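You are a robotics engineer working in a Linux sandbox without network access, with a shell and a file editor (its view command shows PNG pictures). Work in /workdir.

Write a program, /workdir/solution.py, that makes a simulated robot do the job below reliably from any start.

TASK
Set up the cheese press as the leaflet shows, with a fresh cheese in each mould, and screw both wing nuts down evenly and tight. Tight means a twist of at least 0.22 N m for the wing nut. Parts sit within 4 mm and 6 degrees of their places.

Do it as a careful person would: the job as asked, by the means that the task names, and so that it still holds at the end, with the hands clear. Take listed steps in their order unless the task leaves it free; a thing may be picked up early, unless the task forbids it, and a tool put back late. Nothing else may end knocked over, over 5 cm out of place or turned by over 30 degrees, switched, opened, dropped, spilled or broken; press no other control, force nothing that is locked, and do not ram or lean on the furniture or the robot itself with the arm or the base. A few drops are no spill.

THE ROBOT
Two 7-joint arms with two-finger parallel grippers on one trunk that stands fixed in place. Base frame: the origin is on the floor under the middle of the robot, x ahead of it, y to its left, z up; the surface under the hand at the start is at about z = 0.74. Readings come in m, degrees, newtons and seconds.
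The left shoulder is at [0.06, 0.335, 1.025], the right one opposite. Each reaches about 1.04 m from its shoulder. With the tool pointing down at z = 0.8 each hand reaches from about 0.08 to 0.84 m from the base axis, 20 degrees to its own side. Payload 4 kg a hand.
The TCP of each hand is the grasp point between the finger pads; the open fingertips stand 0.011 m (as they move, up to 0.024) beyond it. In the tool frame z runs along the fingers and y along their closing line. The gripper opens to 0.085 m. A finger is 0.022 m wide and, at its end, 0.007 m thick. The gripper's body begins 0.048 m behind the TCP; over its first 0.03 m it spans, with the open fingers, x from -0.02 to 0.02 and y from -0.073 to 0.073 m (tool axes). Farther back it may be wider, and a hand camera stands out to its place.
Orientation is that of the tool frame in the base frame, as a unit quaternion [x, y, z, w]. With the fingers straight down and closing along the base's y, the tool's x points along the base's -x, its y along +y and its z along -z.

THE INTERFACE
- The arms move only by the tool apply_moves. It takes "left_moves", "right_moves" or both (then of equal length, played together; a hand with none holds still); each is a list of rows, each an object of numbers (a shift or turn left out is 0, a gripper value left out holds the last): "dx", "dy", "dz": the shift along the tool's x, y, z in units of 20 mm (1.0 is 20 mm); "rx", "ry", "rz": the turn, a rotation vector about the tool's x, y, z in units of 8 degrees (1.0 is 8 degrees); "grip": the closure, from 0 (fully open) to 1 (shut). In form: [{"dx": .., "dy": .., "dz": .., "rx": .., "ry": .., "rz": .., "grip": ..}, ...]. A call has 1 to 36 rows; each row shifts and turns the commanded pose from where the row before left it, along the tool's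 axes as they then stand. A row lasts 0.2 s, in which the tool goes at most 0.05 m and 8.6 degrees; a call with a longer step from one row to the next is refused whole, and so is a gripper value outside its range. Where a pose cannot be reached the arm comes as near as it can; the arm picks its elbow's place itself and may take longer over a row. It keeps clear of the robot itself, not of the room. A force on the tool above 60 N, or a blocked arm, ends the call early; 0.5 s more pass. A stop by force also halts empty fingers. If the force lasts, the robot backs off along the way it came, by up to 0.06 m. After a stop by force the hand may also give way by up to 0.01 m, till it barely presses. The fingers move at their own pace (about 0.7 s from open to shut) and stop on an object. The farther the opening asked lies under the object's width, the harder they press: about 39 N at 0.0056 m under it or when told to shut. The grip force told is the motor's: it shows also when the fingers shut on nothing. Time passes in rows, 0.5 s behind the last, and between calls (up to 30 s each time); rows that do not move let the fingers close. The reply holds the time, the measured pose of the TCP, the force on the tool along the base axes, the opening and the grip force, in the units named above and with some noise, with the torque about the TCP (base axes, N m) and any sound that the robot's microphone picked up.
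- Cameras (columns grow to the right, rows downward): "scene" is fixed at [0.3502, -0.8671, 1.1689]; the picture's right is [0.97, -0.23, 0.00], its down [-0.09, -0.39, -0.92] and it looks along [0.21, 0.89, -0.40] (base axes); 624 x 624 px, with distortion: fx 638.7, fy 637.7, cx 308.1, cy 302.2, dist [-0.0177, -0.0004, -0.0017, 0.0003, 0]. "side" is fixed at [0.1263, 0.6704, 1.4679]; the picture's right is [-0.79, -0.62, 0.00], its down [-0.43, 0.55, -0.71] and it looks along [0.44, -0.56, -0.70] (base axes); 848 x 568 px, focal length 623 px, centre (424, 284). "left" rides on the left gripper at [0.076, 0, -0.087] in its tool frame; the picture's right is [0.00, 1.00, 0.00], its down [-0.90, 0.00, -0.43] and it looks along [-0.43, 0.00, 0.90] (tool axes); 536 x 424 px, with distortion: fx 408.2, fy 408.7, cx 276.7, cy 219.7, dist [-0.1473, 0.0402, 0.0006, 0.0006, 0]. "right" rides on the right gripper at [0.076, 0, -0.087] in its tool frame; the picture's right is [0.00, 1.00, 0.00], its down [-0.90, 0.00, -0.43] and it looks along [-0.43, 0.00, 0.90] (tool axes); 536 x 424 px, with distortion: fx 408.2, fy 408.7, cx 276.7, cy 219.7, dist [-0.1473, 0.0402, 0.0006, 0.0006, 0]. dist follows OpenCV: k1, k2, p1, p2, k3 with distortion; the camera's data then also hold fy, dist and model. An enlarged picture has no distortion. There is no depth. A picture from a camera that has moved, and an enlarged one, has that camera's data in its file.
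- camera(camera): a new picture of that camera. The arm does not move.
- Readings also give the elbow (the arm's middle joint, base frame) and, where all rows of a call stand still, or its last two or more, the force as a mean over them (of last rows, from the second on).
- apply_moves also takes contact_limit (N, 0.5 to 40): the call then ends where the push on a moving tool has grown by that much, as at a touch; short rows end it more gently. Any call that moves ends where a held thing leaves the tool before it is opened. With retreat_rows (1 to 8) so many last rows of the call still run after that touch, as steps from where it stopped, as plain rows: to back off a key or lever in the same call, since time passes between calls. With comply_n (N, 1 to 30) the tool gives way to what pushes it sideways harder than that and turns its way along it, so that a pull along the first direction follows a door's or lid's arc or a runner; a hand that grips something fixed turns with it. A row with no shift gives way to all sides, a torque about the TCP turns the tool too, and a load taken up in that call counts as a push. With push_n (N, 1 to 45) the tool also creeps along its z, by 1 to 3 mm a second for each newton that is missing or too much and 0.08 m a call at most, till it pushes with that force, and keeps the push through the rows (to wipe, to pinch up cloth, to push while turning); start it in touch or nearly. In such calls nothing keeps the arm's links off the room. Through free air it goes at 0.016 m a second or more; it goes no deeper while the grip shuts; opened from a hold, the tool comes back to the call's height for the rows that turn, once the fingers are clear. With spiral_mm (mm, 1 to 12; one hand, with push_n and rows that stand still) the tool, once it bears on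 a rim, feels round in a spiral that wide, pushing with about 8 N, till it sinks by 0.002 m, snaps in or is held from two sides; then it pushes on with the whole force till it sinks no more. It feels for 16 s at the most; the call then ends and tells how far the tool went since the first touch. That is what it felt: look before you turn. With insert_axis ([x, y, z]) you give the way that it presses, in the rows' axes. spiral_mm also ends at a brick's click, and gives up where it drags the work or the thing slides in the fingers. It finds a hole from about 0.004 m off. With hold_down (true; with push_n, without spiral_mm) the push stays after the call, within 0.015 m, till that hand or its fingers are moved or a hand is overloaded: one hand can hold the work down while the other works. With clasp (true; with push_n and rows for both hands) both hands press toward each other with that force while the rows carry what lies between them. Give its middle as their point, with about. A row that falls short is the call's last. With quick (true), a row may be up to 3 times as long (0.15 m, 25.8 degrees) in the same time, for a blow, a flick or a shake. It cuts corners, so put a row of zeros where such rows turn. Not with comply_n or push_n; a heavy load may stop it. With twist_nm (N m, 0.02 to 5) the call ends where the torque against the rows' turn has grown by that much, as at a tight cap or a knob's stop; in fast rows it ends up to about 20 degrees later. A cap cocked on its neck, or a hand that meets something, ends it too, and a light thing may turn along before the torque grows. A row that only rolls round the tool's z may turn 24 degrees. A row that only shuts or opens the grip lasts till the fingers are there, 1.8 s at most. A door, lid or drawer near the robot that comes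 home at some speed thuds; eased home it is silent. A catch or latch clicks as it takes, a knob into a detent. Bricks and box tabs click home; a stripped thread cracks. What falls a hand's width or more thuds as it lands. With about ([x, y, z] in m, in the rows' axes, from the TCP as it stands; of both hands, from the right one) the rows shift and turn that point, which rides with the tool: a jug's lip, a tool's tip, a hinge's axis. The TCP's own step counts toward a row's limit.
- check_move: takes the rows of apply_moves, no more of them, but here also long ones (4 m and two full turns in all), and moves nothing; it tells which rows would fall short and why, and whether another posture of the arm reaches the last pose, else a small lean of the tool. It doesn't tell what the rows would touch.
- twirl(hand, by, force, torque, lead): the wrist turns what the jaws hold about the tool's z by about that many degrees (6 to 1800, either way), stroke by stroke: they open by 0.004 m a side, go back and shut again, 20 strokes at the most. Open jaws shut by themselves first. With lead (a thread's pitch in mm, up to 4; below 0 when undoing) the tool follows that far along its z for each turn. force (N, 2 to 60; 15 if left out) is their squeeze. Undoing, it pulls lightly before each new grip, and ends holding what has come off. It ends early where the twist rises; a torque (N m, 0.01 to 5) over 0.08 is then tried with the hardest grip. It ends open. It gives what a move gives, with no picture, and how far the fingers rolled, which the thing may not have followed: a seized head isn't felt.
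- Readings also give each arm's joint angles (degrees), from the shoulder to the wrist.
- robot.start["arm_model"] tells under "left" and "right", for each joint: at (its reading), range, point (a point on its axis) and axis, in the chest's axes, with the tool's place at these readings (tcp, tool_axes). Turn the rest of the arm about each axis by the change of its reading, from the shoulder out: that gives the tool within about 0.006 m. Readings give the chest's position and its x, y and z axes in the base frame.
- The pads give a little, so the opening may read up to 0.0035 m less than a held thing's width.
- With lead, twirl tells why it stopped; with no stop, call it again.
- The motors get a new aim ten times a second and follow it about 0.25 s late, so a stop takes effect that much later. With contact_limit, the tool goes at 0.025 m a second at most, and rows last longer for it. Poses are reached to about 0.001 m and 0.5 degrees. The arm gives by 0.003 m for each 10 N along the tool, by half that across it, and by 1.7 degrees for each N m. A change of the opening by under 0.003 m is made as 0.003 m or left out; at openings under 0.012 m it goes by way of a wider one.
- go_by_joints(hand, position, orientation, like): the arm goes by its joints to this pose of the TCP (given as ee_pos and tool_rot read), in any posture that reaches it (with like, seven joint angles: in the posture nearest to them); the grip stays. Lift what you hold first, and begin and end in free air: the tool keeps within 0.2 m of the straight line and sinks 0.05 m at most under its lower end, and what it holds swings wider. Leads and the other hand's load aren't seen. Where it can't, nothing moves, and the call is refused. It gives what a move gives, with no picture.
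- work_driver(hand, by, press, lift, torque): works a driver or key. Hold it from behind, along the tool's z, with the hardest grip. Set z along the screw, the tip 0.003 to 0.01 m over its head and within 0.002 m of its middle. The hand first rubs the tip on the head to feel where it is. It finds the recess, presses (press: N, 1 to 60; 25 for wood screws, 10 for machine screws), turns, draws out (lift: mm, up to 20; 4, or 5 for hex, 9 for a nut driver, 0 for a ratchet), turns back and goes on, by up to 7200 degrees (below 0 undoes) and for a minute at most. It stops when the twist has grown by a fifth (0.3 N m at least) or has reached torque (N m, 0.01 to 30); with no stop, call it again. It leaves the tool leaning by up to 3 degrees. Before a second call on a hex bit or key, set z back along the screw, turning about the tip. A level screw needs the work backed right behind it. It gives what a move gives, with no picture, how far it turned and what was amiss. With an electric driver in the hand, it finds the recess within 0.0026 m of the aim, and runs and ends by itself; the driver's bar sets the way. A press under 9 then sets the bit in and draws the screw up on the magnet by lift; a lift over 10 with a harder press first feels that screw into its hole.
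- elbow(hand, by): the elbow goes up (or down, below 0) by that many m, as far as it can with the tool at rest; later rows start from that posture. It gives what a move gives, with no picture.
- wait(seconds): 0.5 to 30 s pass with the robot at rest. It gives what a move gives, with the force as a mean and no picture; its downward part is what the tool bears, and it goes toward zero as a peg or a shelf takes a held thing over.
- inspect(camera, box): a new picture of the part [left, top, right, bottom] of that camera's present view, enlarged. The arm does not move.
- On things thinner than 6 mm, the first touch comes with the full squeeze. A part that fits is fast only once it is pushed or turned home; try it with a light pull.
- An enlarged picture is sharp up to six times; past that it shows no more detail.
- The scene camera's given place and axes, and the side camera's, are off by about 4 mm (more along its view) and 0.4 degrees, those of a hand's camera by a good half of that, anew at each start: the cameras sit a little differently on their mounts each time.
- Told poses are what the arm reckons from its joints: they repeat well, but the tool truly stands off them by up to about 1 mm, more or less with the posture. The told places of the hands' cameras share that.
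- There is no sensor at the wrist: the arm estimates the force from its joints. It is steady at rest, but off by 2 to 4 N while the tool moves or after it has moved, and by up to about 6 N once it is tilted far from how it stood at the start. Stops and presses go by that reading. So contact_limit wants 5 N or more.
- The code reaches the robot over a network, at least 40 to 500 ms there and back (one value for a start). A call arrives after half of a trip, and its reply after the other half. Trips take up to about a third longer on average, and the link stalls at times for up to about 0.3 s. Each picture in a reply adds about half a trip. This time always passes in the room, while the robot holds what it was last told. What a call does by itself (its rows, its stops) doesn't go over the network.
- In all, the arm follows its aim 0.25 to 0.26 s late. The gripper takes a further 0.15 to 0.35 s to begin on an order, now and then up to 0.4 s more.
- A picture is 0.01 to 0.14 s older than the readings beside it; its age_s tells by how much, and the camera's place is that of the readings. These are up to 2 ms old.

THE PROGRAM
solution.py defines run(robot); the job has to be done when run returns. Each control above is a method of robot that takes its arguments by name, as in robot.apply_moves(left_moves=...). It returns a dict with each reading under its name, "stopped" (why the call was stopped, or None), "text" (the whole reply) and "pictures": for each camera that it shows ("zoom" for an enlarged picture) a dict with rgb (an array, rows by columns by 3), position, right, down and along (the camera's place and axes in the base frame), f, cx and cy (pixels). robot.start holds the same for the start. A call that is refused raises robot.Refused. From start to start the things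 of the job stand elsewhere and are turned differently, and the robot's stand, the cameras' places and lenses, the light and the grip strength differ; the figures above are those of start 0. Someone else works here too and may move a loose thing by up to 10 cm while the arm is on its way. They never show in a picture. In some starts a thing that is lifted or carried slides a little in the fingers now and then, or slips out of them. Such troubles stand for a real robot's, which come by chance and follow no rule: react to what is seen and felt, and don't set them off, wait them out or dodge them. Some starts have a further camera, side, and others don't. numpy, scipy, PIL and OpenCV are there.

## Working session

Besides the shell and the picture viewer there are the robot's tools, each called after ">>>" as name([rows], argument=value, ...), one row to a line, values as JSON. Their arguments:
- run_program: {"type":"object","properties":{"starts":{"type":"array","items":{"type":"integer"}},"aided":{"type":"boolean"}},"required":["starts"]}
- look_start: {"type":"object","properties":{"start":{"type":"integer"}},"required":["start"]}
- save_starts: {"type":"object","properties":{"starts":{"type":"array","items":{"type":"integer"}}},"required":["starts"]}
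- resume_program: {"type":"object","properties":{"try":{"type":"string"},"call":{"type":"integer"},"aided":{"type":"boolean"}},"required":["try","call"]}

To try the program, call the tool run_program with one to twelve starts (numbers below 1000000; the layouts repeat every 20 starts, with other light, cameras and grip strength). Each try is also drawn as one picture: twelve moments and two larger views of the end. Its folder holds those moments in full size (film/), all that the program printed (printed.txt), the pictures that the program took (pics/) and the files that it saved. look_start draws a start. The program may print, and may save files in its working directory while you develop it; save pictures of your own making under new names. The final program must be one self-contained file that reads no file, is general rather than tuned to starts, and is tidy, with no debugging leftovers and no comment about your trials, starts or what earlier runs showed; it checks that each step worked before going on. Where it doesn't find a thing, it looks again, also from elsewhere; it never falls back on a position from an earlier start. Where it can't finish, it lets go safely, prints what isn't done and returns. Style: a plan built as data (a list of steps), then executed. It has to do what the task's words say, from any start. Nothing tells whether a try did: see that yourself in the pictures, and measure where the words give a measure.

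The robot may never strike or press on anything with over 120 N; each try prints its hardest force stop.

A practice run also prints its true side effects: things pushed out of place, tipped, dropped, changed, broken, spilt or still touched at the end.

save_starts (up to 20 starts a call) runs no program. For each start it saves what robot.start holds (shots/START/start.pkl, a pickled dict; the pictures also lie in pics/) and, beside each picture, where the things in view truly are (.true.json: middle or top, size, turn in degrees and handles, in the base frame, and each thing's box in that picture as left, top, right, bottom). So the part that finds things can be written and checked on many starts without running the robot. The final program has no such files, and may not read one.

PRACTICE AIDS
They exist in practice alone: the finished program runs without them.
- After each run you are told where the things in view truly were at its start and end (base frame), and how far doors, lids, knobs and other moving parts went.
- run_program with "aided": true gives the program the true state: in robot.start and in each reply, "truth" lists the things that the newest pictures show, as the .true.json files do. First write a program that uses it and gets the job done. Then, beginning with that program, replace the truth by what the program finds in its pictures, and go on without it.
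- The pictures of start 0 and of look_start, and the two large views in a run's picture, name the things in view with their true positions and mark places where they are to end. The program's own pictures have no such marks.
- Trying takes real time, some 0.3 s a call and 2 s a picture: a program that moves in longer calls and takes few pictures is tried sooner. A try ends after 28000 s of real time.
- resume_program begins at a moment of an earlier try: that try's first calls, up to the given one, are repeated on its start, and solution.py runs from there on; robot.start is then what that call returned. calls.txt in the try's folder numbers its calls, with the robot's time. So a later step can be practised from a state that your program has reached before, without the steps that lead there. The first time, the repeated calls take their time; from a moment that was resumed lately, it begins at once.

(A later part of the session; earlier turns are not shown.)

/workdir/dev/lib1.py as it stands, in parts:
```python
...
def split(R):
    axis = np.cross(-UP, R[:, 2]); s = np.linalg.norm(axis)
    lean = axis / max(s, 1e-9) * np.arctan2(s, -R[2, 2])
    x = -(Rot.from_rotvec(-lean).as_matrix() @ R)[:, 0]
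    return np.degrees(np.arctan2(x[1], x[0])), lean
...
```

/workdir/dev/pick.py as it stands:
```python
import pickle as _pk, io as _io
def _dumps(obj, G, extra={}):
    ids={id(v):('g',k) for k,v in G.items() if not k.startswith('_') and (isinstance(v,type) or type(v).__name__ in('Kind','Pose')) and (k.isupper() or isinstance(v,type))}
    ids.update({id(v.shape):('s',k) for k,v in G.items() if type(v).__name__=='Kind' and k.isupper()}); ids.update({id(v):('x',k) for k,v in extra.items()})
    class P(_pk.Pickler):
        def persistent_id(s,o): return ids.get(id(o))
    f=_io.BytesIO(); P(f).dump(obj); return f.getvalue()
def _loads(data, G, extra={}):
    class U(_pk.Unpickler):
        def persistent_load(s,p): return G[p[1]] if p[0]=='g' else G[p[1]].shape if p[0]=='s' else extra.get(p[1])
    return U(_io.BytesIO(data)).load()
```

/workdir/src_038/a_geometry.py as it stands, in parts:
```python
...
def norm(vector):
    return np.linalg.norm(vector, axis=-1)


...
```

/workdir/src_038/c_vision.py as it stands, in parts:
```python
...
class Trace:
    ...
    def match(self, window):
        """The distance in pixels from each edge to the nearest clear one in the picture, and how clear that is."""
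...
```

```bash
cd /workdir; grep -il "blocked" runs/*/printed.txt runs/*/log.txt 2>/dev/null; ls runs/038_start73; grep -n -i -B8 -A8 "blocked" runs/038_start73/log.txt | cut -c1-220 | head -90
```

```text
runs/032_start36/log.txt
runs/035_start56/log.txt
runs/038_start73/log.txt
calls.txt
choose_265.pkl
choose_276.pkl
film
film.png
fits.pkl
joints.txt
log.txt
pics
printed.txt
solution.py
state_118.pkl
state_134.pkl
state_148.pkl
state_162.pkl
state_182.pkl
state_199.pkl
state_216.pkl
state_232.pkl
state_248.pkl
state_28.pkl
state_312.pkl
state_342.pkl
state_46.pkl
state_64.pkl
state_82.pkl
state_99.pkl
stray_261.pkl
stray_265.pkl
286-276 577s  pick wing nut left cost 11.9 (458 -54 762) yaw 120 lean 0 -> (430 3 766) yaw 90 lean 62 table
287-279 586s    #79 locate wing nut q 0.73 seen 0.66 doubt 0.32 dist 182 moved (-1.2 -1.0 0.0) (7.7 -13.4 -0.5) err(0.4 -0.7 -0.0) dyaw -0.7 tilt 90.1/90
288-279 586s    #79 locate wing nut q 0.57 seen 0.48 doubt 0.24 dist 178 moved (-3.3 -1.7 0.0) (0.0 -0.0 10.4) err(-0.2 -0.3 -1.7) dyaw 10.2 tilt 119.5/90
289-280 591s    feel off (-0.4 -0.1 -0.4) rot (-0.0 0.2 0.0) F [-1.8  0.8  2.2]
290-283 595s    held 0.0468 27.5
291-285 599s    #80 check_hold wing nut q 0.68 seen 0.60 doubt 0.63 dist 136 moved (-0.1 -0.6 -0.1) (-0.3 -5.1 12.6) err(-0.8 -0.8 -0.0) dyaw -2.4 tilt 27.9/28
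292-285 599s    #80 check_hold wing nut q 0.80 seen 0.62 doubt 0.69 dist 136 moved (0.1 -0.9 -0.9) (-0.8 -7.6 14.7) err(-0.9 -1.1 -0.9) dyaw -0.3 tilt 27.4/28
293-285 599s    #80 check_hold wing nut q 0.80 seen 0.58 doubt 0.73 dist 138 moved (0.1 1.4 -0.1) (-0.7 -7.0 14.3) err(-0.9 -1.3 -1.5) dyaw -0.6 tilt 27.5/28
294:286 602s    stop stopped in row 5 (left hand): the arm was blocked (upper arm on something outside) F [-2.7, -0.4, -1.0] Tz 0.41
295-286 602s    feel off (0.6 2.2 58.6) rot (0.4 -3.2 4.4) F [-2.7 -0.4 -1. ]
296:287 604s    stop stopped in row 9 (left hand): the arm was blocked (upper arm on something outside) F [-2.7, -1.6, 2.0] Tz 0.3
297-287 604s    feel off (5.4 2.2 41.2) rot (1.0 -1.7 0.0) F [-2.7 -1.6  2. ]
298-287 604s TROUBLE Trouble the wing nut met something on its way down to the table
299-290 609s    #81 check_hold wing nut q 0.84 seen 0.64 doubt 0.52 dist 137 moved (0.0 0.0 0.2) (-0.4 0.1 -0.1) err(-0.6 -1.3 -0.4) dyaw -0.2 tilt 27.7/29
300-290 609s    #81 check_hold wing nut q 0.84 seen 0.60 doubt 0.70 dist 137 moved (0.0 0.0 0.3) (-0.6 -0.0 -0.0) err(-0.6 -1.3 -0.2) dyaw -0.1 tilt 27.5/29
301-290 609s    #81 check_hold wing nut q 0.84 seen 0.58 doubt 0.70 dist 138 moved (-0.3 1.4 0.4) (2.3 -6.3 14.3) err(-0.6 -1.4 -0.6) dyaw -0.5 tilt 27.6/29
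302-291 613s    feel off (-0.5 0.3 0.4) rot (-0.1 0.1 -0.1) F [-3.6 -2.7  0. ]
303-293 616s  pick wing nut right cost 0.3 (454 50 766) yaw -60 lean 0 -> (611 -67 921) yaw -91 lean 0 fine
304-296 626s    #82 locate wing nut q 0.77 seen 0.69 doubt 0.14 dist 183 moved (-0.7 3.5 0.0) (0.0 0.0 9.5) err(0.7 0.9 0.5) dyaw 0.4 tilt 0.0/0
```

```bash
cd /workdir; awk '$1>=278 && $1<=292' runs/038_start73/joints.txt | cut -c1-220; head -3 runs/038_start73/joints.txt; cat dev/footer.py 2>/dev/null | head -150; ls dev
```

```text
278 apply left 19 (458 -54 819) yaw 120 (-0 0) q [19.7, 55.8, -48.0, 79.8, 43.2, 63.4, -14.5] elbow (388 221 1265)
280 apply left 18 (457 -56 761) yaw 119 (-0 0) q [20.8, 60.6, -45.5, 81.9, 47.2, 57.5, -16.6] elbow (403 208 1235)
281 apply left 1 (457 -56 762) yaw 119 (-0 0) q [20.7, 60.5, -45.5, 81.9, 47.2, 57.5, -16.7] elbow (403 208 1236)
282 apply left 3 (457 -56 762) yaw 119 (-0 0) q [20.7, 60.6, -45.5, 81.9, 47.2, 57.5, -16.7] elbow (403 208 1236)
283 apply left 4 (457 -55 796) yaw 119 (-0 0) q [20.2, 57.5, -46.9, 81.0, 44.7, 60.8, -15.1] elbow (393 215 1255)
284 apply left 18 (429 3 824) yaw 90 (-62 0) q [-34.2, 85.1, -70.9, 118.8, 67.6, 10.5, 29.4] elbow (401 574 1067)
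286 apply left 21 (434 6 824) yaw 82 (-60 13) q [-33.2, 92.9, -81.2, 106.2, 46.9, 34.8, 52.7] elbow (406 569 1010)
287 apply left 19 (439 6 807) yaw 79 (-58 19) q [-31.2, 96.2, -82.4, 100.0, 44.4, 42.7, 58.4] elbow (413 556 986)
288 apply left 5 (438 6 848) yaw 79 (-58 19) q [-31.3, 92.4, -85.1, 100.8, 41.5, 43.8, 56.2] elbow (413 558 1014)
289 apply left 9 (456 55 825) yaw 110 (-61 -12) q [-39.0, 76.7, -60.6, 124.4, 48.8, -5.7, 35.6] elbow (372 594 1127)
291 apply left 18 (456 55 766) yaw 110 (-61 -12) q [-36.2, 81.9, -52.7, 122.2, 56.4, -10.9, 34.6] elbow (391 582 1089)
292 apply left 1 (456 55 766) yaw 110 (-61 -12) q [-36.2, 81.9, -52.7, 122.2, 56.3, -10.9, 34.6] elbow (391 582 1089)
1 apply left 5 (515 176 1090) yaw 0 (0 -0) q [-8.8, 30.7, -50.8, 67.8, 23.4, 91.5, 142.9] elbow (267 370 1389)
2 apply left 1 (515 176 1090) yaw 0 (0 -0) q [-8.8, 30.7, -50.8, 67.8, 23.4, 91.5, 142.9] elbow (267 370 1389)
4 apply left 1 (515 176 1090) yaw 0 (0 -0) q [-8.8, 30.7, -50.8, 67.8, 23.4, 91.5, 142.9] elbow (267 370 1389)


# ================= development footer =================
import sys as _sys, time as _time, traceback as _tb, os as _os
_NAME={BASE:'cheese press base',PAN:'whey pan',BOARD:'draining board',MOULD:'cheese mould',CHEESE:'fresh cheese',FOLLOWER:'follower',PUSHER:'pusher block',WASHER:'washer',BAR:'crossbar',NUT:'wing nut',ROD_END:'cheese press base'}
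class _D: since=0; guard=170; n=-1; calls=0; truth=[]; clock=0; log=None; fits=None; pic=None
def _say(*a): print(_D.calls,'%.0fs'%_D.clock,*a,file=_D.log,flush=True)
def _f(v,k=1000,n=1): return '('+' '.join('%.*f'%(n,x*k) for x in np.atleast_1d(v))+')'
class _Robot:
    def __init__(s,r): s.r,s.start,s.Refused=r,r.start,r.Refused
    def __getattr__(s,name):
        def call(**kw):
            _D.calls+=1; _D.since+=1
            if _D.since>_D.guard: _say('GUARD'); print('GUARD'); raise _Stop
            try: r=getattr(s.r,name)(**kw)
            except s.Refused as e: _say('REFUSED',e); raise
            _D.clock=r.get('clock',_D.clock); _D.reply=r
            if 'truth' in r: _D.truth=r['truth']
            if r.get('pictures') and name!='apply_moves': k,p=list(r['pictures'].items())[0]; _D.n+=1; _D.pic=(_D.n,k,{a:b for a,b in p.items() if a!='rgb'})
            if r.get('stopped'):
                h='left' if 'left_moves' in kw else 'right'; _say('   stop',r['stopped'][:95].replace('the force on the tool changed by as much as was asked','CONTACT').split(';')[0],'F',r[h+'_ft_force'],'Tz',r[h+'_ft_torque'][2])
            if name in('apply_moves','elbow','go_by_joints'):
                h=kw.get('hand') or ('left' if 'left_moves' in kw else 'right'); print(_D.calls,name[:5],h,len(kw.get(h+'_moves',[])),_f(np.array(r[h+'_ee_pos']),1000,0),'yaw %.0f'%yaw_and_lean(Rotation.from_quat(r[h+'_tool_rot']).as_matrix())[0],_f(yaw_and_lean(Rotation.from_quat(r[h+'_tool_rot']).as_matrix())[1][:2],1,0),'q',r[h+'_joint angles'],'elbow',_f(np.array(r[h+'_elbow']),1000,0),file=_D.joints,flush=True)
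                if 'fell short' in r['text'] or 'falls short' in r['text']: print(r['text'],file=_D.joints,flush=True)
            for k in r:
                if any(w in k for w in('sound','hear','micro')): _say('   SOUND',k,r[k])
            return r
        return call
def _err(kind,pose):
    T=[t for t in _D.truth if t['name']==_NAME.get(kind)]
    if not T: return '',None
    if kind is ROD_END:
        t=T[0]; c=min((Pose.flat(*t['centre'][:2],TABLE,t['yaw'])(np.array([s*ROD,0,ROD_TOP])) for s in(-1,1)),key=lambda c:norm(c-pose.p)); return 'err'+_f(pose.p-c),t
    c=pose(kind.shape.bounds.mean(0)); t=min(T,key=lambda t:norm(c-t['centre'])); yaw=bearing(pose.R[:,2])+90 if pose.tilt>60 else pose.yaw
    return 'err'+_f(c-t['centre'])+(' dyaw %.1f'%wrap(yaw-t['yaw'],180) if kind.period else '')+' tilt %.1f/%d'%(pose.tilt,t['tilt']),t
_fit=fit
def fit(views,shape,guess,free,screens=()):
    F=_fit(views,shape,guess,free,screens); who=_sys._getframe(1).f_code.co_name; kind=[k for k in _NAME if k.shape is shape]
    if who not in('take_stock','whereabouts'):
        e,t=_err(kind[0],F.pose) if kind else ('',None)
        _say('  ','#%d'%_D.n,who,kind[0].name if kind else 'pads','q %.2f seen %.2f doubt %.2f dist %.0f'%(F.quality,F.seen,F.doubt*1000,norm(views[0].camera.p-guess.p)*1000),'moved',_f(F.pose.p-guess.p),_f(turn_of(F.pose.R@guess.R.T),1),e)
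        _pk.dump(_dumps(dict(who=who,pic=_D.pic,camera=views[0].camera,vscreens=views[0].screens,shape=shape,guess=guess,free=free,screens=list(screens),fit=F,truth=t),globals()),_D.fits); _D.fits.flush()
    return F
def _wrap(cls,name,before=None,after=None):
    f=getattr(cls,name)
    def g(s,*a,**k):
        if before: before(s,*a,**k)
        r=f(s,*a,**k)
        if after: after(s,r,*a,**k)
        return r
    setattr(cls,name,g)
def _tool(t): y,l=yaw_and_lean(t.R); return '%s yaw %.0f lean %.0f'%(_f(t.p,1000,0),y,norm(l))
_wrap(Job,'pick_up',lambda s,c:_say(' pick',c.thing.kind.name,c.hand.name,'cost %.1f'%c.cost,_tool(c.pick@c.grip.tool),'->',_tool(resting_pose(c.goal,c.grip.tool.inverse())),'fine' if c.goal.fine else 'table'),lambda s,r,c:_say('   held' if r else '   replan',c.hand.opening,c.hand.squeeze))
_wrap(Hand,'feel',None,lambda s,r,g,*a:_say('   feel off',_f(s.pose.p-g.p),'rot',_f(turn_of(s.pose.R@g.R.T),1),'F',s.force))
_wrap(Job,'stroke',None,lambda s,r,nut,*a:_say(' stroke y %.0f'%(nut.pose.p[1]*1000),_f(a,1),'z %.2f'%(nut.pose.p[2]*1000),'twist %.2f turned %.0f'%r,_err(NUT,nut.pose)[0]))
_wrap(Job,'recover',lambda s,t:_say('TROUBLE',type(t).__name__,t))
_wrap(Room,'take_stock',None,lambda s,r,views,wanted,*a:_say(' stock',*['%s:%s'%(t.kind.name[:6],_err(t.kind,t.pose)[0][3:].split(')')[0]+')' if t.pose else 'NONE') for t in wanted]))
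def _save(job,r,step,*a):
    if step in PLAN:
        i=PLAN.index(step); _D.since=0; _D.guard=250 if i>14 else 170; _say('DONE',i,step.words,'cpu %.0f'%_time.process_time()); open('state_%d.pkl'%_D.calls,'wb').write(_dumps((i+1,job),globals(),{'robot':job.hands[0].robot}))
        if i>=_STOP: raise _Stop
class _Stop(Exception): pass
_wrap(Job,'perform',None,_save)
_run=run
def run(robot):
    global Job,PLAN
    np.set_printoptions(precision=1,suppress=True); _D.log=open('log.txt','w'); _D.fits=open('fits.pkl','wb'); _D.joints=open('joints.txt','w'); robot=_Robot(robot)
    try:
        if _RESUME and robot.start['clock']>1:
            import zlib,base64; _D.calls,blob=_RESUME[min(_RESUME,key=lambda c:abs(c-robot.start['clock']))]; _D.truth=robot.start.get('truth',[])
            first,job=_loads(zlib.decompress(base64.b64decode(blob)),globals(),{'robot':robot}); setbacks=(Trouble,robot.Refused)
            for step in PLAN[first:]: job.perform(step,setbacks)
        else: _run(robot)
    except _Stop: pass
    except Exception: _say(_tb.format_exc()); print(_tb.format_exc()[-900:])
_wrap(View,'__init__',lambda s,picture,*a:setattr(s,'picture',picture))
def _stray(s,r,views,thing,*a):
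    T=[t for t in _D.truth if t['name']==_NAME.get(thing.kind) and not any(o.kind is thing.kind and o is not thing and norm(o.middle-t['centre'])<.012 for o in s.known())]; out=[]
    for f in r:
        c=f.pose(thing.kind.shape.middle)
        if len(out)<3 and all(norm(c-o[0])>.01 or abs(f.pose.tilt-o[1].pose.tilt)>20 for o in out): out.append((c,f))
    _say(' stray',len(views),thing.kind.name,'truly',*['%s tilt %d'%(_f(np.array(t['centre']),1000,0),t['tilt']) for t in T],*['| %.2f e%.0f t%d%s'%(f.merit,1000*min([norm(c-t['centre']) for t in T],default=-.001),f.pose.tilt,'a'*f.awry) for c,f in out],'cpu %.0f'%(_time.process_time()-_D.t0))
    if len(views)<5: open('stray_%d.pkl'%_D.calls,'wb').write(_dumps((s,thing,[(v.picture,v.camera,v.screens) for v in views],a,T),globals()))
_wrap(Room,'whereabouts',lambda *a:setattr(_D,'t0',_time.process_time()),_stray)
_wrap(Job,'choose',lambda s,seat:any(t.awry or t.last_seen is not None and t.rest.tilt for t in s.room.loose(seat.kind)) and open('choose_%d.pkl'%_D.calls,'wb').write(_dumps((s,seat),globals(),{'robot':s.hands[0].robot})))
_wrap(Hand,'settle_on',lambda s,aim,limits:_say('   short:',_D.reply['text'][:1500].replace('\n',' ')) if norm(s.pose.p-aim.p)>.006 and not limits else None)
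_wrap(Job,'centre',lambda s,h,*a:setattr(_D,'p0',h.pose.p),lambda s,r,h,*a:_say(' centre',_f(h.pose.p-_D.p0)))
build.py
c1.py
c2.py
c3.py
c4.py
c5.py
c6.py
c7.py
c8.py
chaos.py
e1.py
e10.py
e11.py
e12.py
e13.py
e14.py
e15.py
e16.py
e17.py
e2.py
e20.py
e20a.py
e3.py
e4.py
e5.py
e6.py
e7.py
e8.py
e9.py
eo.py
fits.py
footer.py
g1.py
g2.py
g3.py
h1.py
h2.py
lib0.py
lib1.py
load.py
m1.png
m2.png
m3.png
mont.py
mounts.pkl
n2.py
n3.py
ortho.py
p1.py
p2.py
p3.py
pick.py
pv.py
q1.py
q2.py
qs.py
qt.py
r1.py
s1.py
s10.py
s11.py
s12.py
s2.py
s3.py
s4.py
s5.py
s6.py
s7.py
s8.py
s9.py
sn.py
sub.py
survey.py
sv.py
t1.py
t2.py
t3.py
t4.py
t5.py
t6.py
t7.py
t8.py
v1.py
v2.py
vis.py
x1.py
x2.py
x3.py
x4.py
x5.py
x6.py
```

```bash
cd /workdir; grep -n -i -B4 -A3 "blocked" runs/032_start36/log.txt runs/035_start56/log.txt | cut -c1-230 | head -70; python - <<'E'
import glob,re,numpy as np
rows=[]
for f in glob.glob('runs/*/joints.txt'):
    for l in open(f):
        m=re.match(r'(\d+) (\w+) (\w+) (\d+) \((.*?)\) yaw (\S+) \((.*?)\) q (\[.*?\]) elbow \((.*?)\)',l)
        if m: rows.append((f.split('/')[1],int(m[1]),m[3],[float(x) for x in m[5].split()],float(m[6]),[float(x) for x in m[7].split()],eval(m[8]),[float(x) for x in m[9].split()]))
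print(len(rows))
low=[r for r in rows if r[7][2]<1130]
for r in low: print(r)
E
```

```text
runs/032_start36/log.txt-114-141 381s    feel off (0.1 0.1 -0.0) rot (0.0 0.1 0.2) F [0.7 0.1 0.5]
runs/032_start36/log.txt-115-153 398s    held 0.0499 1.7
runs/032_start36/log.txt-116-155 403s    #45 check_hold cheese q 0.69 seen 0.82 doubt 0.41 dist 141 moved (0.0 0.2 -0.8) (0.0 -0.0 -0.0) err(-0.2 -2.4 0.9) tilt 28.0/152
runs/032_start36/log.txt-117-155 403s    #45 check_hold cheese q 0.68 seen 0.76 doubt 0.51 dist 141 moved (-0.0 -0.0 -1.0) (-0.1 0.0 0.0) err(-0.3 -2.5 0.7) tilt 27.9/152
runs/032_start36/log.txt:118:156 409s    stop stopped in row 18 (left hand): the arm was blocked (upper arm on something outside) F [3.0, -0.9, 0.5] Tz -0.42
runs/032_start36/log.txt-119-156 409s    feel off (3.3 1.7 2.8) rot (0.8 -1.2 -0.3) F [ 3.  -0.9  0.5]
runs/032_start36/log.txt-120-157 409s    #46 check_hold cheese q 0.72 seen 0.82 doubt 0.39 dist 141 moved (-0.0 -0.1 -0.1) (-0.1 0.0 -0.0) err(-0.2 -2.7 0.9) tilt 28.9/151
runs/032_start36/log.txt-121-157 409s    #46 check_hold cheese q 0.71 seen 0.76 doubt 0.50 dist 141 moved (-0.1 -0.1 -0.2) (-0.1 0.0 -0.0) err(-0.2 -2.8 0.8) tilt 28.9/151
--
runs/035_start56/log.txt-285-301 631s    feel off (-1.6 0.3 -0.3) rot (0.1 0.2 -0.1) F [-1.   0.3 -0.3]
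runs/035_start56/log.txt-286-304 636s    held 0.0468 38.3
runs/035_start56/log.txt-287-306 640s    #85 check_hold wing nut q 0.68 seen 0.60 doubt 0.62 dist 133 moved (-0.1 -0.5 -0.4) (-2.9 -4.7 12.3) err(-1.3 -0.9 0.2) dyaw -1.9 tilt 27.4/28
runs/035_start56/log.txt-288-306 640s    #85 check_hold wing nut q 0.77 seen 0.62 doubt 0.70 dist 133 moved (-0.1 -0.8 -1.1) (-4.3 -6.6 13.9) err(-1.5 -1.1 -0.5) dyaw -0.2 tilt 27.3/28
runs/035_start56/log.txt:289:307 644s    stop stopped in row 19 (left hand): the arm was blocked (hand on something outside) F [-2.1, 1.6, -1.1] Tz 0.04
runs/035_start56/log.txt-290-307 644s    feel off (-2.6 -0.0 20.9) rot (-0.8 -1.2 -1.1) F [-2.1  1.6 -1.1]
runs/035_start56/log.txt-291-308 644s    #86 check_hold wing nut q 0.77 seen 0.63 doubt 0.55 dist 134 moved (0.1 -0.0 0.0) (-0.1 -0.2 0.1) err(-1.5 -0.9 -1.0) dyaw 0.0 tilt 27.9/28
runs/035_start56/log.txt-292-308 644s    #86 check_hold wing nut q 0.77 seen 0.64 doubt 0.67 dist 134 moved (0.1 0.0 0.2) (-0.1 -0.2 0.1) err(-1.4 -0.9 -0.8) dyaw 0.1 tilt 27.8/28
2941
('038_start67', 218, 'right', [781.0, -201.0, 770.0], -69.0, [3.0, -6.0], [-3.7, 79.7, -63.6, 35.8, 63.2, 76.8, 82.9], [471.0, -366.0, 1106.0])
('038_start67', 219, 'right', [781.0, -201.0, 770.0], -69.0, [3.0, -6.0], [-3.7, 79.7, -63.6, 35.7, 63.1, 76.9, 82.9], [472.0, -365.0, 1106.0])
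('038_start67', 220, 'right', [781.0, -201.0, 770.0], -69.0, [3.0, -6.0], [-3.7, 79.7, -63.6, 35.7, 63.1, 76.8, 82.9], [472.0, -365.0, 1106.0])
('038_start67', 221, 'right', [780.0, -201.0, 804.0], -69.0, [3.0, -6.0], [-3.1, 77.2, -63.7, 34.0, 61.6, 79.9, 84.0], [468.0, -361.0, 1124.0])
('038_start45', 324, 'left', [406.0, 2.0, 824.0], 90.0, [-62.0, -0.0], [-32.6, 79.9, -64.9, 123.1, 80.5, 1.6, 14.9], [403.0, 560.0, 1104.0])
('038_start73', 202, 'right', [752.0, -95.0, 766.0], 88.0, [10.0, -0.0], [7.9, 78.7, -40.5, 25.2, 30.9, 77.9, -114.2], [469.0, -280.0, 1111.0])
('038_start73', 203, 'right', [752.0, -95.0, 766.0], 88.0, [10.0, -0.0], [7.9, 78.7, -40.5, 25.2, 30.9, 77.9, -114.1], [469.0, -280.0, 1111.0])
('038_start73', 204, 'right', [752.0, -95.0, 766.0], 88.0, [10.0, -0.0], [7.9, 78.7, -40.5, 25.2, 30.9, 77.9, -114.1], [469.0, -280.0, 1111.0])
('038_start73', 205, 'right', [752.0, -96.0, 802.0], 88.0, [10.0, -0.0], [8.6, 76.6, -40.2, 22.7, 30.1, 81.9, -113.7], [465.0, -276.0, 1126.0])
('038_start73', 252, 'right', [698.0, -265.0, 764.0], -124.0, [25.0, -16.0], [-37.8, 79.4, -72.6, 81.0, 65.0, 46.7, 22.4], [380.0, -590.0, 1108.0])
('038_start73', 253, 'right', [698.0, -265.0, 766.0], -124.0, [25.0, -17.0], [-37.8, 79.2, -72.8, 81.1, 64.9, 46.7, 22.4], [380.0, -591.0, 1110.0])
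('038_start73', 254, 'right', [698.0, -265.0, 766.0], -124.0, [25.0, -17.0], [-37.8, 79.2, -72.8, 81.1, 64.9, 46.7, 22.4], [380.0, -591.0, 1109.0])
('038_start73', 255, 'right', [699.0, -265.0, 766.0], -124.0, [25.0, -16.0], [-37.7, 79.2, -72.8, 80.8, 64.7, 46.9, 22.6], [380.0, -590.0, 1110.0])
('038_start73', 284, 'left', [429.0, 3.0, 824.0], 90.0, [-62.0, 0.0], [-34.2, 85.1, -70.9, 118.8, 67.6, 10.5, 29.4], [401.0, 574.0, 1067.0])
('038_start73', 286, 'left', [434.0, 6.0, 824.0], 82.0, [-60.0, 13.0], [-33.2, 92.9, -81.2, 106.2, 46.9, 34.8, 52.7], [406.0, 569.0, 1010.0])
('038_start73', 287, 'left', [439.0, 6.0, 807.0], 79.0, [-58.0, 19.0], [-31.2, 96.2, -82.4, 100.0, 44.4, 42.7, 58.4], [413.0, 556.0, 986.0])
('038_start73', 288, 'left', [438.0, 6.0, 848.0], 79.0, [-58.0, 19.0], [-31.3, 92.4, -85.1, 100.8, 41.5, 43.8, 56.2], [413.0, 558.0, 1014.0])
('038_start73', 289, 'left', [456.0, 55.0, 825.0], 110.0, [-61.0, -12.0], [-39.0, 76.7, -60.6, 124.4, 48.8, -5.7, 35.6], [372.0, 594.0, 1127.0])
('038_start73', 291, 'left', [456.0, 55.0, 766.0], 110.0, [-61.0, -12.0], [-36.2, 81.9, -52.7, 122.2, 56.4, -10.9, 34.6], [391.0, 582.0, 1089.0])
('038_start73', 292, 'left', [456.0, 55.0, 766.0], 110.0, [-61.0, -12.0], [-36.2, 81.9, -52.7, 122.2, 56.3, -10.9, 34.6], [391.0, 582.0, 1089.0])
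('038_start73', 293, 'left', [456.0, 55.0, 796.0], 110.0, [-61.0, -12.0], [-37.0, 78.2, -55.7, 123.8, 54.6, -9.4, 32.6], [383.0, 584.0, 1116.0])
('038_start60', 225, 'right', [750.0, -70.0, 768.0], 90.0, [20.0, -0.0], [-160.2, -76.6, -137.8, 31.4, -61.8, 80.6, -85.9], [440.0, -175.0, 1118.0])
('038_start60', 226, 'right', [750.0, -70.0, 768.0], 90.0, [20.0, -0.0], [-160.2, -76.5, -137.8, 31.5, -61.8, 80.6, -85.9], [440.0, -175.0, 1119.0])
('038_start60', 227, 'right', [750.0, -70.0, 768.0], 90.0, [20.0, -0.0], [-160.2, -76.5, -137.8, 31.5, -61.8, 80.6, -85.9], [440.0, -175.0, 1119.0])
('038_start60', 270, 'right', [537.0, -393.0, 821.0], 75.0, [-48.0, 13.0], [-132.1, -82.2, -100.8, 79.2, -29.3, 73.1, -87.6], [331.0, -12.0, 1076.0])
('038_start60', 290, 'right', [688.0, -285.0, 765.0], 120.0, [25.0, 13.0], [-174.8, -81.0, -116.5, 35.5, -79.6, 104.8, -34.3], [473.0, -277.0, 1085.0])
('038_start60', 291, 'right', [688.0, -285.0, 765.0], 120.0, [25.0, 13.0], [-174.8, -81.0, -116.5, 35.4, -79.6, 104.9, -34.3], [473.0, -278.0, 1085.0])
('038_start60', 292, 'right', [688.0, -285.0, 765.0], 120.0, [25.0, 13.0], [-174.8, -81.0, -116.5, 35.4, -79.6, 104.9, -34.3], [473.0, -278.0, 1085.0])
('038_start60', 293, 'right', [688.0, -285.0, 800.0], 120.0, [25.0, 13.0], [-175.0, -78.3, -116.0, 34.7, -79.0, 107.5, -35.7], [470.0, -279.0, 1104.0])
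('038_start60', 355, 'right', [536.0, -398.0, 823.0], 74.0, [-39.0, 12.0], [-134.7, -94.2, -75.0, 82.9, -58.6, 88.8, -65.5], [348.0, -25.0, 988.0])
('038_start60', 357, 'right', [538.0, -396.0, 764.0], 76.0, [-39.0, 10.0], [-132.9, -99.1, -78.9, 84.8, -63.3, 84.0, -66.6], [334.0, -19.0, 952.0])
('038_start60', 358, 'right', [538.0, -396.0, 764.0], 76.0, [-39.0, 10.0], [-132.9, -99.1, -78.8, 84.8, -63.3, 84.0, -66.6], [334.0, -19.0, 952.0])
('038_start60', 359, 'right', [538.0, -396.0, 764.0], 76.0, [-39.0, 10.0], [-132.9, -99.1, -78.8, 84.8, -63.3, 84.0, -66.6], [334.0, -19.0, 952.0])
('038_start60', 360, 'right', [538.0, -396.0, 799.0], 76.0, [-39.0, 10.0], [-133.2, -96.5, -76.2, 85.0, -61.2, 86.0, -64.3], [338.0, -19.0, 971.0])
('038_start72', 234, 'right', [804.0, -285.0, 766.0], 178.0, [-1.0, -10.0], [-165.0, -75.2, -127.8, 37.8, -52.8, 71.0, 13.2], [450.0, -209.0, 1127.0])
('038_start72', 235, 'right', [804.0, -285.0, 766.0], 178.0, [-1.0, -10.0], [-165.0, -75.2, -127.8, 37.9, -52.8, 70.9, 13.2], [450.0, -209.0, 1127.0])
('038_start72', 236, 'right', [804.0, -285.0, 766.0], 178.0, [-0.0, -10.0], [-165.0, -75.2, -127.8, 37.9, -52.8, 70.9, 13.2], [450.0, -209.0, 1127.0])
('038_start72', 292, 'right', [621.0, -463.0, 822.0], 101.0, [-49.0, -9.0], [-134.4, -84.4, -95.9, 88.3, -45.8, 47.7, -54.0], [345.0, -22.0, 1059.0])
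('038_start72', 294, 'right', [622.0, -462.0, 763.0], 101.0, [-49.0, -10.0], [-135.0, -89.7, -99.6, 87.2, -48.4, 44.9, -57.4], [348.0, -23.0, 1021.0])
('038_start72', 295, 'right', [622.0, -462.0, 763.0], 101.0, [-49.0, -9.0], [-135.0, -89.7, -99.6, 87.2, -48.4, 44.8, -57.4], [348.0, -23.0, 1021.0])
('038_start72', 296, 'right', [622.0, -462.0, 763.0], 101.0, [-49.0, -9.0], [-135.0, -89.7, -99.6, 87.2, -48.4, 44.8, -57.4], [348.0, -23.0, 1021.0])
('038_start72', 297, 'right', [622.0, -463.0, 798.0], 101.0, [-49.0, -10.0], [-134.6, -86.4, -97.6, 88.1, -46.8, 46.4, -55.4], [346.0, -22.0, 1045.0])
('038_start75', 202, 'right', [750.0, -363.0, 765.0], 89.0, [0.0, 0.0], [-170.8, -75.9, -122.8, 38.1, -55.5, 82.5, -68.9], [462.0, -249.0, 1122.0])
('038_start75', 203, 'right', [750.0, -363.0, 765.0], 89.0, [0.0, -0.0], [-170.4, -75.7, -122.8, 39.2, -55.6, 81.8, -68.4], [461.0, -247.0, 1124.0])
('038_start75', 204, 'right', [750.0, -363.0, 765.0], 89.0, [0.0, -0.0], [-170.4, -75.7, -122.8, 39.2, -55.6, 81.8, -68.4], [461.0, -247.0, 1124.0])
('038_start75', 251, 'right', [706.0, -137.0, 762.0], -93.0, [50.0, -3.0], [-169.3, -75.9, -138.1, 59.8, -91.1, 89.2, 130.0], [459.0, -238.0, 1123.0])
('038_start75', 252, 'right', [706.0, -138.0, 763.0], -93.0, [50.0, -3.0], [-169.3, -75.9, -138.1, 59.8, -91.1, 89.2, 130.0], [459.0, -238.0, 1123.0])
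('038_start75', 253, 'right', [706.0, -138.0, 763.0], -93.0, [50.0, -3.0], [-169.3, -75.9, -138.1, 59.8, -91.1, 89.2, 130.0], [459.0, -238.0, 1123.0])
('038_start75', 255, 'right', [387.0, -38.0, 822.0], -120.0, [-35.0, 20.0], [-109.1, -78.4, -104.7, 61.0, -42.4, 109.8, 51.2], [183.0, 65.0, 1103.0])
('038_start75', 257, 'right', [386.0, -38.0, 764.0], -120.0, [-34.0, 20.0], [-109.0, -83.0, -106.8, 61.8, -45.9, 105.2, 49.9], [184.0, 70.0, 1070.0])
('038_start75', 258, 'right', [386.0, -38.0, 763.0], -120.0, [-34.0, 20.0], [-109.0, -83.1, -106.8, 61.8, -46.0, 105.2, 49.9], [184.0, 70.0, 1069.0])
('038_start75', 259, 'right', [386.0, -38.0, 793.0], -120.0, [-34.0, 20.0], [-108.8, -80.5, -105.7, 61.9, -44.1, 107.1, 50.8], [181.0, 68.0, 1088.0])
('038_start75', 279, 'right', [442.0, -452.0, 764.0], -167.0, [-9.0, 39.0], [-160.1, -79.1, -111.0, 75.1, -38.2, 92.7, 59.2], [445.0, -176.0, 1098.0])
('038_start75', 280, 'right', [443.0, -451.0, 764.0], -167.0, [-9.0, 39.0], [-160.2, -79.1, -111.0, 74.9, -38.2, 92.8, 59.2], [445.0, -176.0, 1098.0])
('038_start75', 281, 'right', [443.0, -451.0, 764.0], -167.0, [-9.0, 39.0], [-160.2, -79.1, -111.0, 74.9, -38.2, 92.8, 59.2], [445.0, -176.0, 1098.0])
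('038_start75', 282, 'right', [443.0, -451.0, 799.0], -167.0, [-9.0, 39.0], [-159.8, -76.0, -109.3, 75.1, -35.9, 95.1, 60.2], [440.0, -175.0, 1121.0])
('038_start62', 286, 'right', [331.0, 97.0, 824.0], -90.0, [62.0, 0.0], [-14.5, 85.0, -68.9, 130.0, -15.0, -25.4, 104.2], [463.0, -444.0, 1067.0])
('038_start62', 288, 'right', [331.0, 97.0, 767.0], -88.0, [61.0, 1.0], [-14.5, 92.3, -63.9, 126.7, -9.8, -24.3, 108.6], [465.0, -444.0, 1014.0])
('038_start62', 289, 'right', [330.0, 97.0, 766.0], -87.0, [61.0, 2.0], [-14.6, 92.3, -63.6, 126.3, -9.6, -23.5, 108.8], [465.0, -444.0, 1014.0])
('038_start62', 290, 'right', [330.0, 98.0, 796.0], -87.0, [61.0, 2.0], [-14.2, 87.3, -65.7, 127.8, -12.1, -23.0, 106.1], [465.0, -442.0, 1050.0])
```

View /workdir/runs/038_start73/film.png

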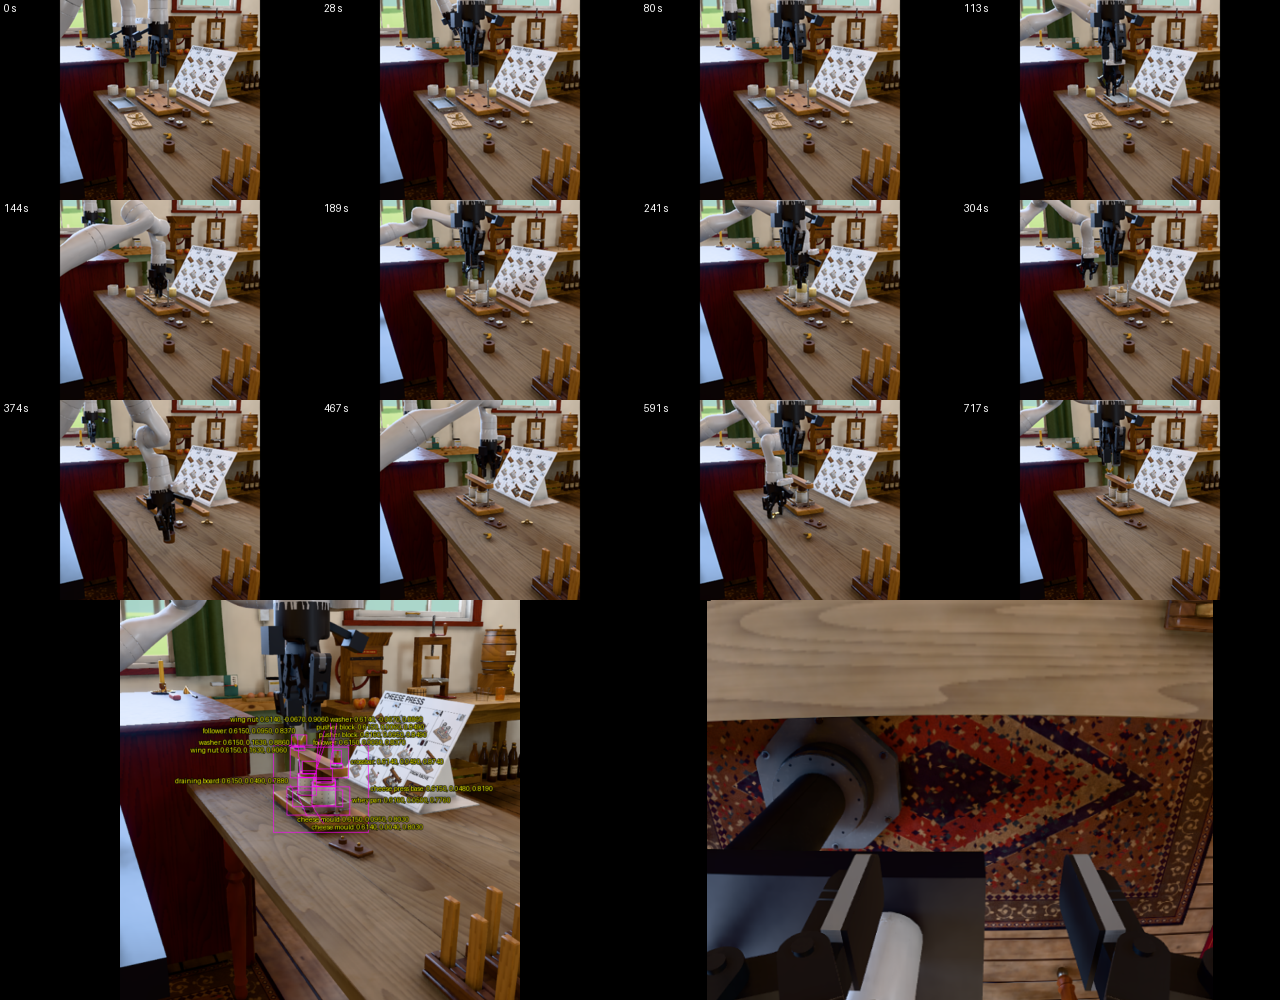

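```bash
cd /workdir; cat > dev/j1.py <<'E'
import glob,re,sys,numpy as np
def rows(f):
    for l in open(f):
        m=re.match(r'(\d+) (\w+) (\w+) (\d+) \((.*?)\) yaw (\S+) \((.*?)\) q (\[.*?\]) elbow \((.*?)\)',l)
        if m: yield dict(n=int(m[1]),op=m[2],h=m[3],rows=int(m[4]),p=np.array(m[5].split(),float),yaw=float(m[6]),lean=np.array(m[7].split(),float),q=np.array(eval(m[8])),e=np.array(m[9].split(),float))
import cv2
def swivel(r):
    side=1 if r['h']=='left' else -1; S=np.array([60,335*side,1025.]); R=cv2.Rodrigues(np.radians(np.r_[r['lean'],0]))[0]; W=r['p']+309.4*R@[0,0,1]
    a=(W-S)/np.linalg.norm(W-S); up=np.array([0,0,1])-a[2]*a; up/=np.linalg.norm(up); out=side*np.cross(up,a); e=r['e']-S
    return np.degrees(np.arctan2(e@out,e@up)),np.linalg.norm(W-S)
if __name__=='__main__':
  for f in sorted(glob.glob('runs/%s*/joints.txt'%sys.argv[1])):
    R=list(rows(f)); s=f.split('/')[1]
    for h in('left','right'):
        A=[r for r in R if r['h']==h]; sw=np.array([swivel(r)[0] for r in A]); fl=[b['n'] for a,b in zip(A,A[1:]) if np.sign(a['q'][1])!=np.sign(b['q'][1])]
        print(s,h,'q0',A[0]['q'][:3],'swivel',np.percentile(sw,[0,10,50,90,100]).round(),'q2 flips',fl[:10],'min elbow z',min(r['e'][2] for r in A))
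E
python dev/j1.py 038; cat dev/x6.py; cat dev/build.py
```

```text
038_start45 left q0 [ -0.1  31.9 -43.3] swivel [-9. 14. 32. 38. 66.] q2 flips [12, 14, 18, 20, 297, 299] min elbow z 1104.0
038_start45 right q0 [-41.9  32.  -82.4] swivel [-63. -50. -37. -27.  83.] q2 flips [21, 27, 29, 267, 273] min elbow z 1198.0
038_start49 left q0 [ 24.3  24.4 -16.9] swivel [-11.  -3.   2.  14.  18.] q2 flips [12, 14, 18, 20, 158, 164] min elbow z 1248.0
038_start49 right q0 [20.8 36.9 67.2] swivel [-44.  -4.  13.  26.  34.] q2 flips [21, 23, 27, 29, 192, 196] min elbow z 1217.0
038_start60 left q0 [ 12.6  18.3 -22.4] swivel [-4.  8. 18. 27. 30.] q2 flips [12, 14, 18, 20] min elbow z 1209.0
038_start60 right q0 [-40.   32.6 -81.7] swivel [-104.  -64.  -40.  -25.   45.] q2 flips [21, 27, 29] min elbow z 952.0
038_start62 left q0 [  8.   20.6 -31.5] swivel [-5. 11. 18. 29. 36.] q2 flips [12, 14, 18, 20] min elbow z 1256.0
038_start62 right q0 [38.  25.2 71.5] swivel [-33.  -6.   4.  18.  74.] q2 flips [21, 23, 27, 29] min elbow z 1014.0
038_start63 left q0 [-33.9  23.8 -62.8] swivel [-61. -48. -42. -23.  28.] q2 flips [12, 18, 20] min elbow z 1164.0
038_start63 right q0 [ -6.4  18.8 -44.9] swivel [-29. -12.  31.  45.  47.] q2 flips [21, 23, 27, 29] min elbow z 1150.0
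038_start64 left q0 [-15.4  17.9 -34.1] swivel [-61.   7.  27.  38.  41.] q2 flips [12, 14, 18, 20, 250, 252, 256, 258, 268, 274] min elbow z 1231.0
038_start64 right q0 [ 16.4  34.4 -24.5] swivel [-44. -24.  14.  30.  36.] q2 flips [21, 23, 27, 29, 259, 265, 267, 277, 279, 283] min elbow z 1232.0
038_start66 left q0 [38.8 28.8 77.1] swivel [-40. -26. -20.   5.  22.] q2 flips [12, 14, 18, 20, 189, 191] min elbow z 1230.0
038_start66 right q0 [ 13.   33.5 -28.3] swivel [-11.  -1.  17.  29.  34.] q2 flips [21, 23, 27, 29] min elbow z 1261.0
038_start67 left q0 [ -5.7  27.  -40.3] swivel [-11.  11.  29.  43.  45.] q2 flips [12, 14, 18, 20] min elbow z 1146.0
038_start67 right q0 [ -8.7  29.7 -48.8] swivel [-19.  -2.  45.  48.  63.] q2 flips [21, 23, 168, 172] min elbow z 1106.0
038_start72 left q0 [  5.3  27.6 -27.6] swivel [-3.  4. 24. 35. 38.] q2 flips [12, 14, 18, 20] min elbow z 1141.0
038_start72 right q0 [-41.8  33.3 -83.8] swivel [-82. -50. -41. -22.  46.] q2 flips [21, 27, 29] min elbow z 1021.0
038_start73 left q0 [ -8.8  30.7 -50.8] swivel [-15.  24.  39.  50.  89.] q2 flips [12, 14, 18, 20] min elbow z 986.0
038_start73 right q0 [-19.5  27.9 -56.7] swivel [-21.  27.  45.  68.  71.] q2 flips [21, 23] min elbow z 1108.0
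038_start75 left q0 [  7.3  20.4 -32.1] swivel [-6. 11. 29. 33. 37.] q2 flips [14, 16, 20, 22] min elbow z 1181.0
038_start75 right q0 [-39.5  29.7 -76.8] swivel [-76. -67. -44. -28.  40.] q2 flips [23, 29, 31] min elbow z 1069.0
038_start77 left q0 [ 13.8  21.5 -26.1] swivel [-3.  7. 16. 23. 30.] q2 flips [12, 14, 18, 20] min elbow z 1262.0
038_start77 right q0 [-32.1  35.4 -65.7] swivel [-68. -57. -39. -18.  42.] q2 flips [21, 27, 29] min elbow z 1156.0
def _exp(job):
    for hand in job.hands:
        s=hand.side
        def show(w): print(w,hand.name,_tool(hand.pose),'flipped',hand.wrist_flipped,_D.reply[hand.name+'_joint angles'],'t %.0f'%_D.clock)
        hand.rise(1.12-hand.aim.p[2],.03)
        R=pointing(90*s); q=Rotation.from_matrix(R).as_quat().tolist()
        try:
            hand.read(hand.robot.go_by_joints(hand=hand.name,position=[.35,.15*s,1.1],orientation=q,like=[20,20,-30,90,-160,-70,170])); hand.resync(); show('flip')
        except hand.robot.Refused as e: print('refused',e)
        try:
            hand.unwind(); show('unwound'); print(_D.reply['text'][:200])
        except hand.robot.Refused as e: print('refused',e)
        hand.unwind(); show('again')
        job.room.sides=(-.6,.6); job.pilot.park(hand); show('parked')
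PLAN=[Step('x',_exp,[])]
import sys, glob, base64, zlib
src=''.join(open(f).read() for f in sorted(glob.glob('/workdir/src/*.py')))
a=dict(x.split('=') for x in sys.argv[1:] if '=' in x)
if 'final' not in sys.argv:
    resume={}
    for item in filter(None,a.get('resume','').split(',')):
        run,call=item.split(':'); line=[l for l in open(f'/workdir/runs/{run}/calls.txt') if l.split()[0]==call][0]
        resume[float(line.split()[1])]=(int(call),base64.b64encode(zlib.compress(open(f'/workdir/runs/{run}/state_{call}.pkl','rb').read())))
    src+='\n'+open('/workdir/dev/pick.py').read()+open('/workdir/dev/footer.py').read()+'_STOP=%s\n_RESUME=%r\n'%(a.get('stop',99),resume)
    if 'extra' in a: src+=open(a['extra']).read()
compile(src,'s','exec'); open('/workdir/solution.py','w').write(src)
```

```bash
cd /workdir; grep -n "pick\|stop\|TROUBLE" runs/035_start56/log.txt | tail -12 | cut -c1-200; grep -n "pick cheese" runs/032_start36/log.txt | cut -c1-200; cat runs/038_start73/printed.txt | tail
```

```text
421:542 1326s    stop stopped in row 4 (left hand): the held thing left the tool F [0.5, 0.5, -1.5] Tz -0.01
425:548 1340s    stop stopped in row 10 (left hand): the torque grew by the amount asked F [-1.5, 0.2, -2.0] Tz 0.61
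426:549 1342s    stop stopped in row 4 (left hand): the held thing left the tool F [0.5, 1.5, 0.1] Tz 0.02
430:555 1355s    stop stopped in row 11 (left hand): the torque grew by the amount asked F [-1.0, 0.0, -0.3] Tz -0.14
434:561 1370s    stop stopped in row 9 (left hand): the torque grew by the amount asked F [-2.7, 0.8, -1.3] Tz 0.51
435:562 1372s    stop stopped in row 4 (left hand): the held thing left the tool F [-0.1, 1.6, -3.5] Tz 0.06
439:568 1386s    stop stopped in row 10 (left hand): the torque grew by the amount asked F [-1.3, -0.1, -0.8] Tz 0.46
440:569 1387s    stop stopped in row 5 (left hand): the held thing left the tool F [-0.4, 1.3, -1.9] Tz -0.14
444:575 1402s    stop stopped in row 11 (left hand): the torque grew by the amount asked F [-1.2, 0.3, -0.8] Tz 0.55
445:576 1403s    stop stopped in row 4 (left hand): the held thing left the tool F [-2.5, 1.4, -2.8] Tz 0.02
449:582 1417s    stop stopped in row 10 (left hand): the torque grew by the amount asked F [-2.7, 1.3, -2.8] Tz 0.51
450:583 1418s    stop stopped in row 4 (left hand): the held thing left the tool F [-2.4, 0.0, -2.4] Tz -0.08
85:105 281s  pick cheese left cost 0.4 (412 268 790) yaw 165 lean 0 -> (517 -45 851) yaw 130 lean 0 fine
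103:121 312s  pick cheese left cost 1.0 (471 411 791) yaw 90 lean 10 -> (525 45 852) yaw 105 lean 10 fine
112:138 373s  pick cheese left cost 11.4 (385 67 777) yaw 170 lean 0 -> (354 -3 783) yaw 75 lean 62 table
122:159 413s  pick cheese left cost 0.3 (359 2 790) yaw 135 lean 0 -> (524 48 851) yaw 150 lean 0 fine
fit the right wing nut: the wing nut is not where it was
fit the right wing nut: the wing nut met something on its way down to the table
```

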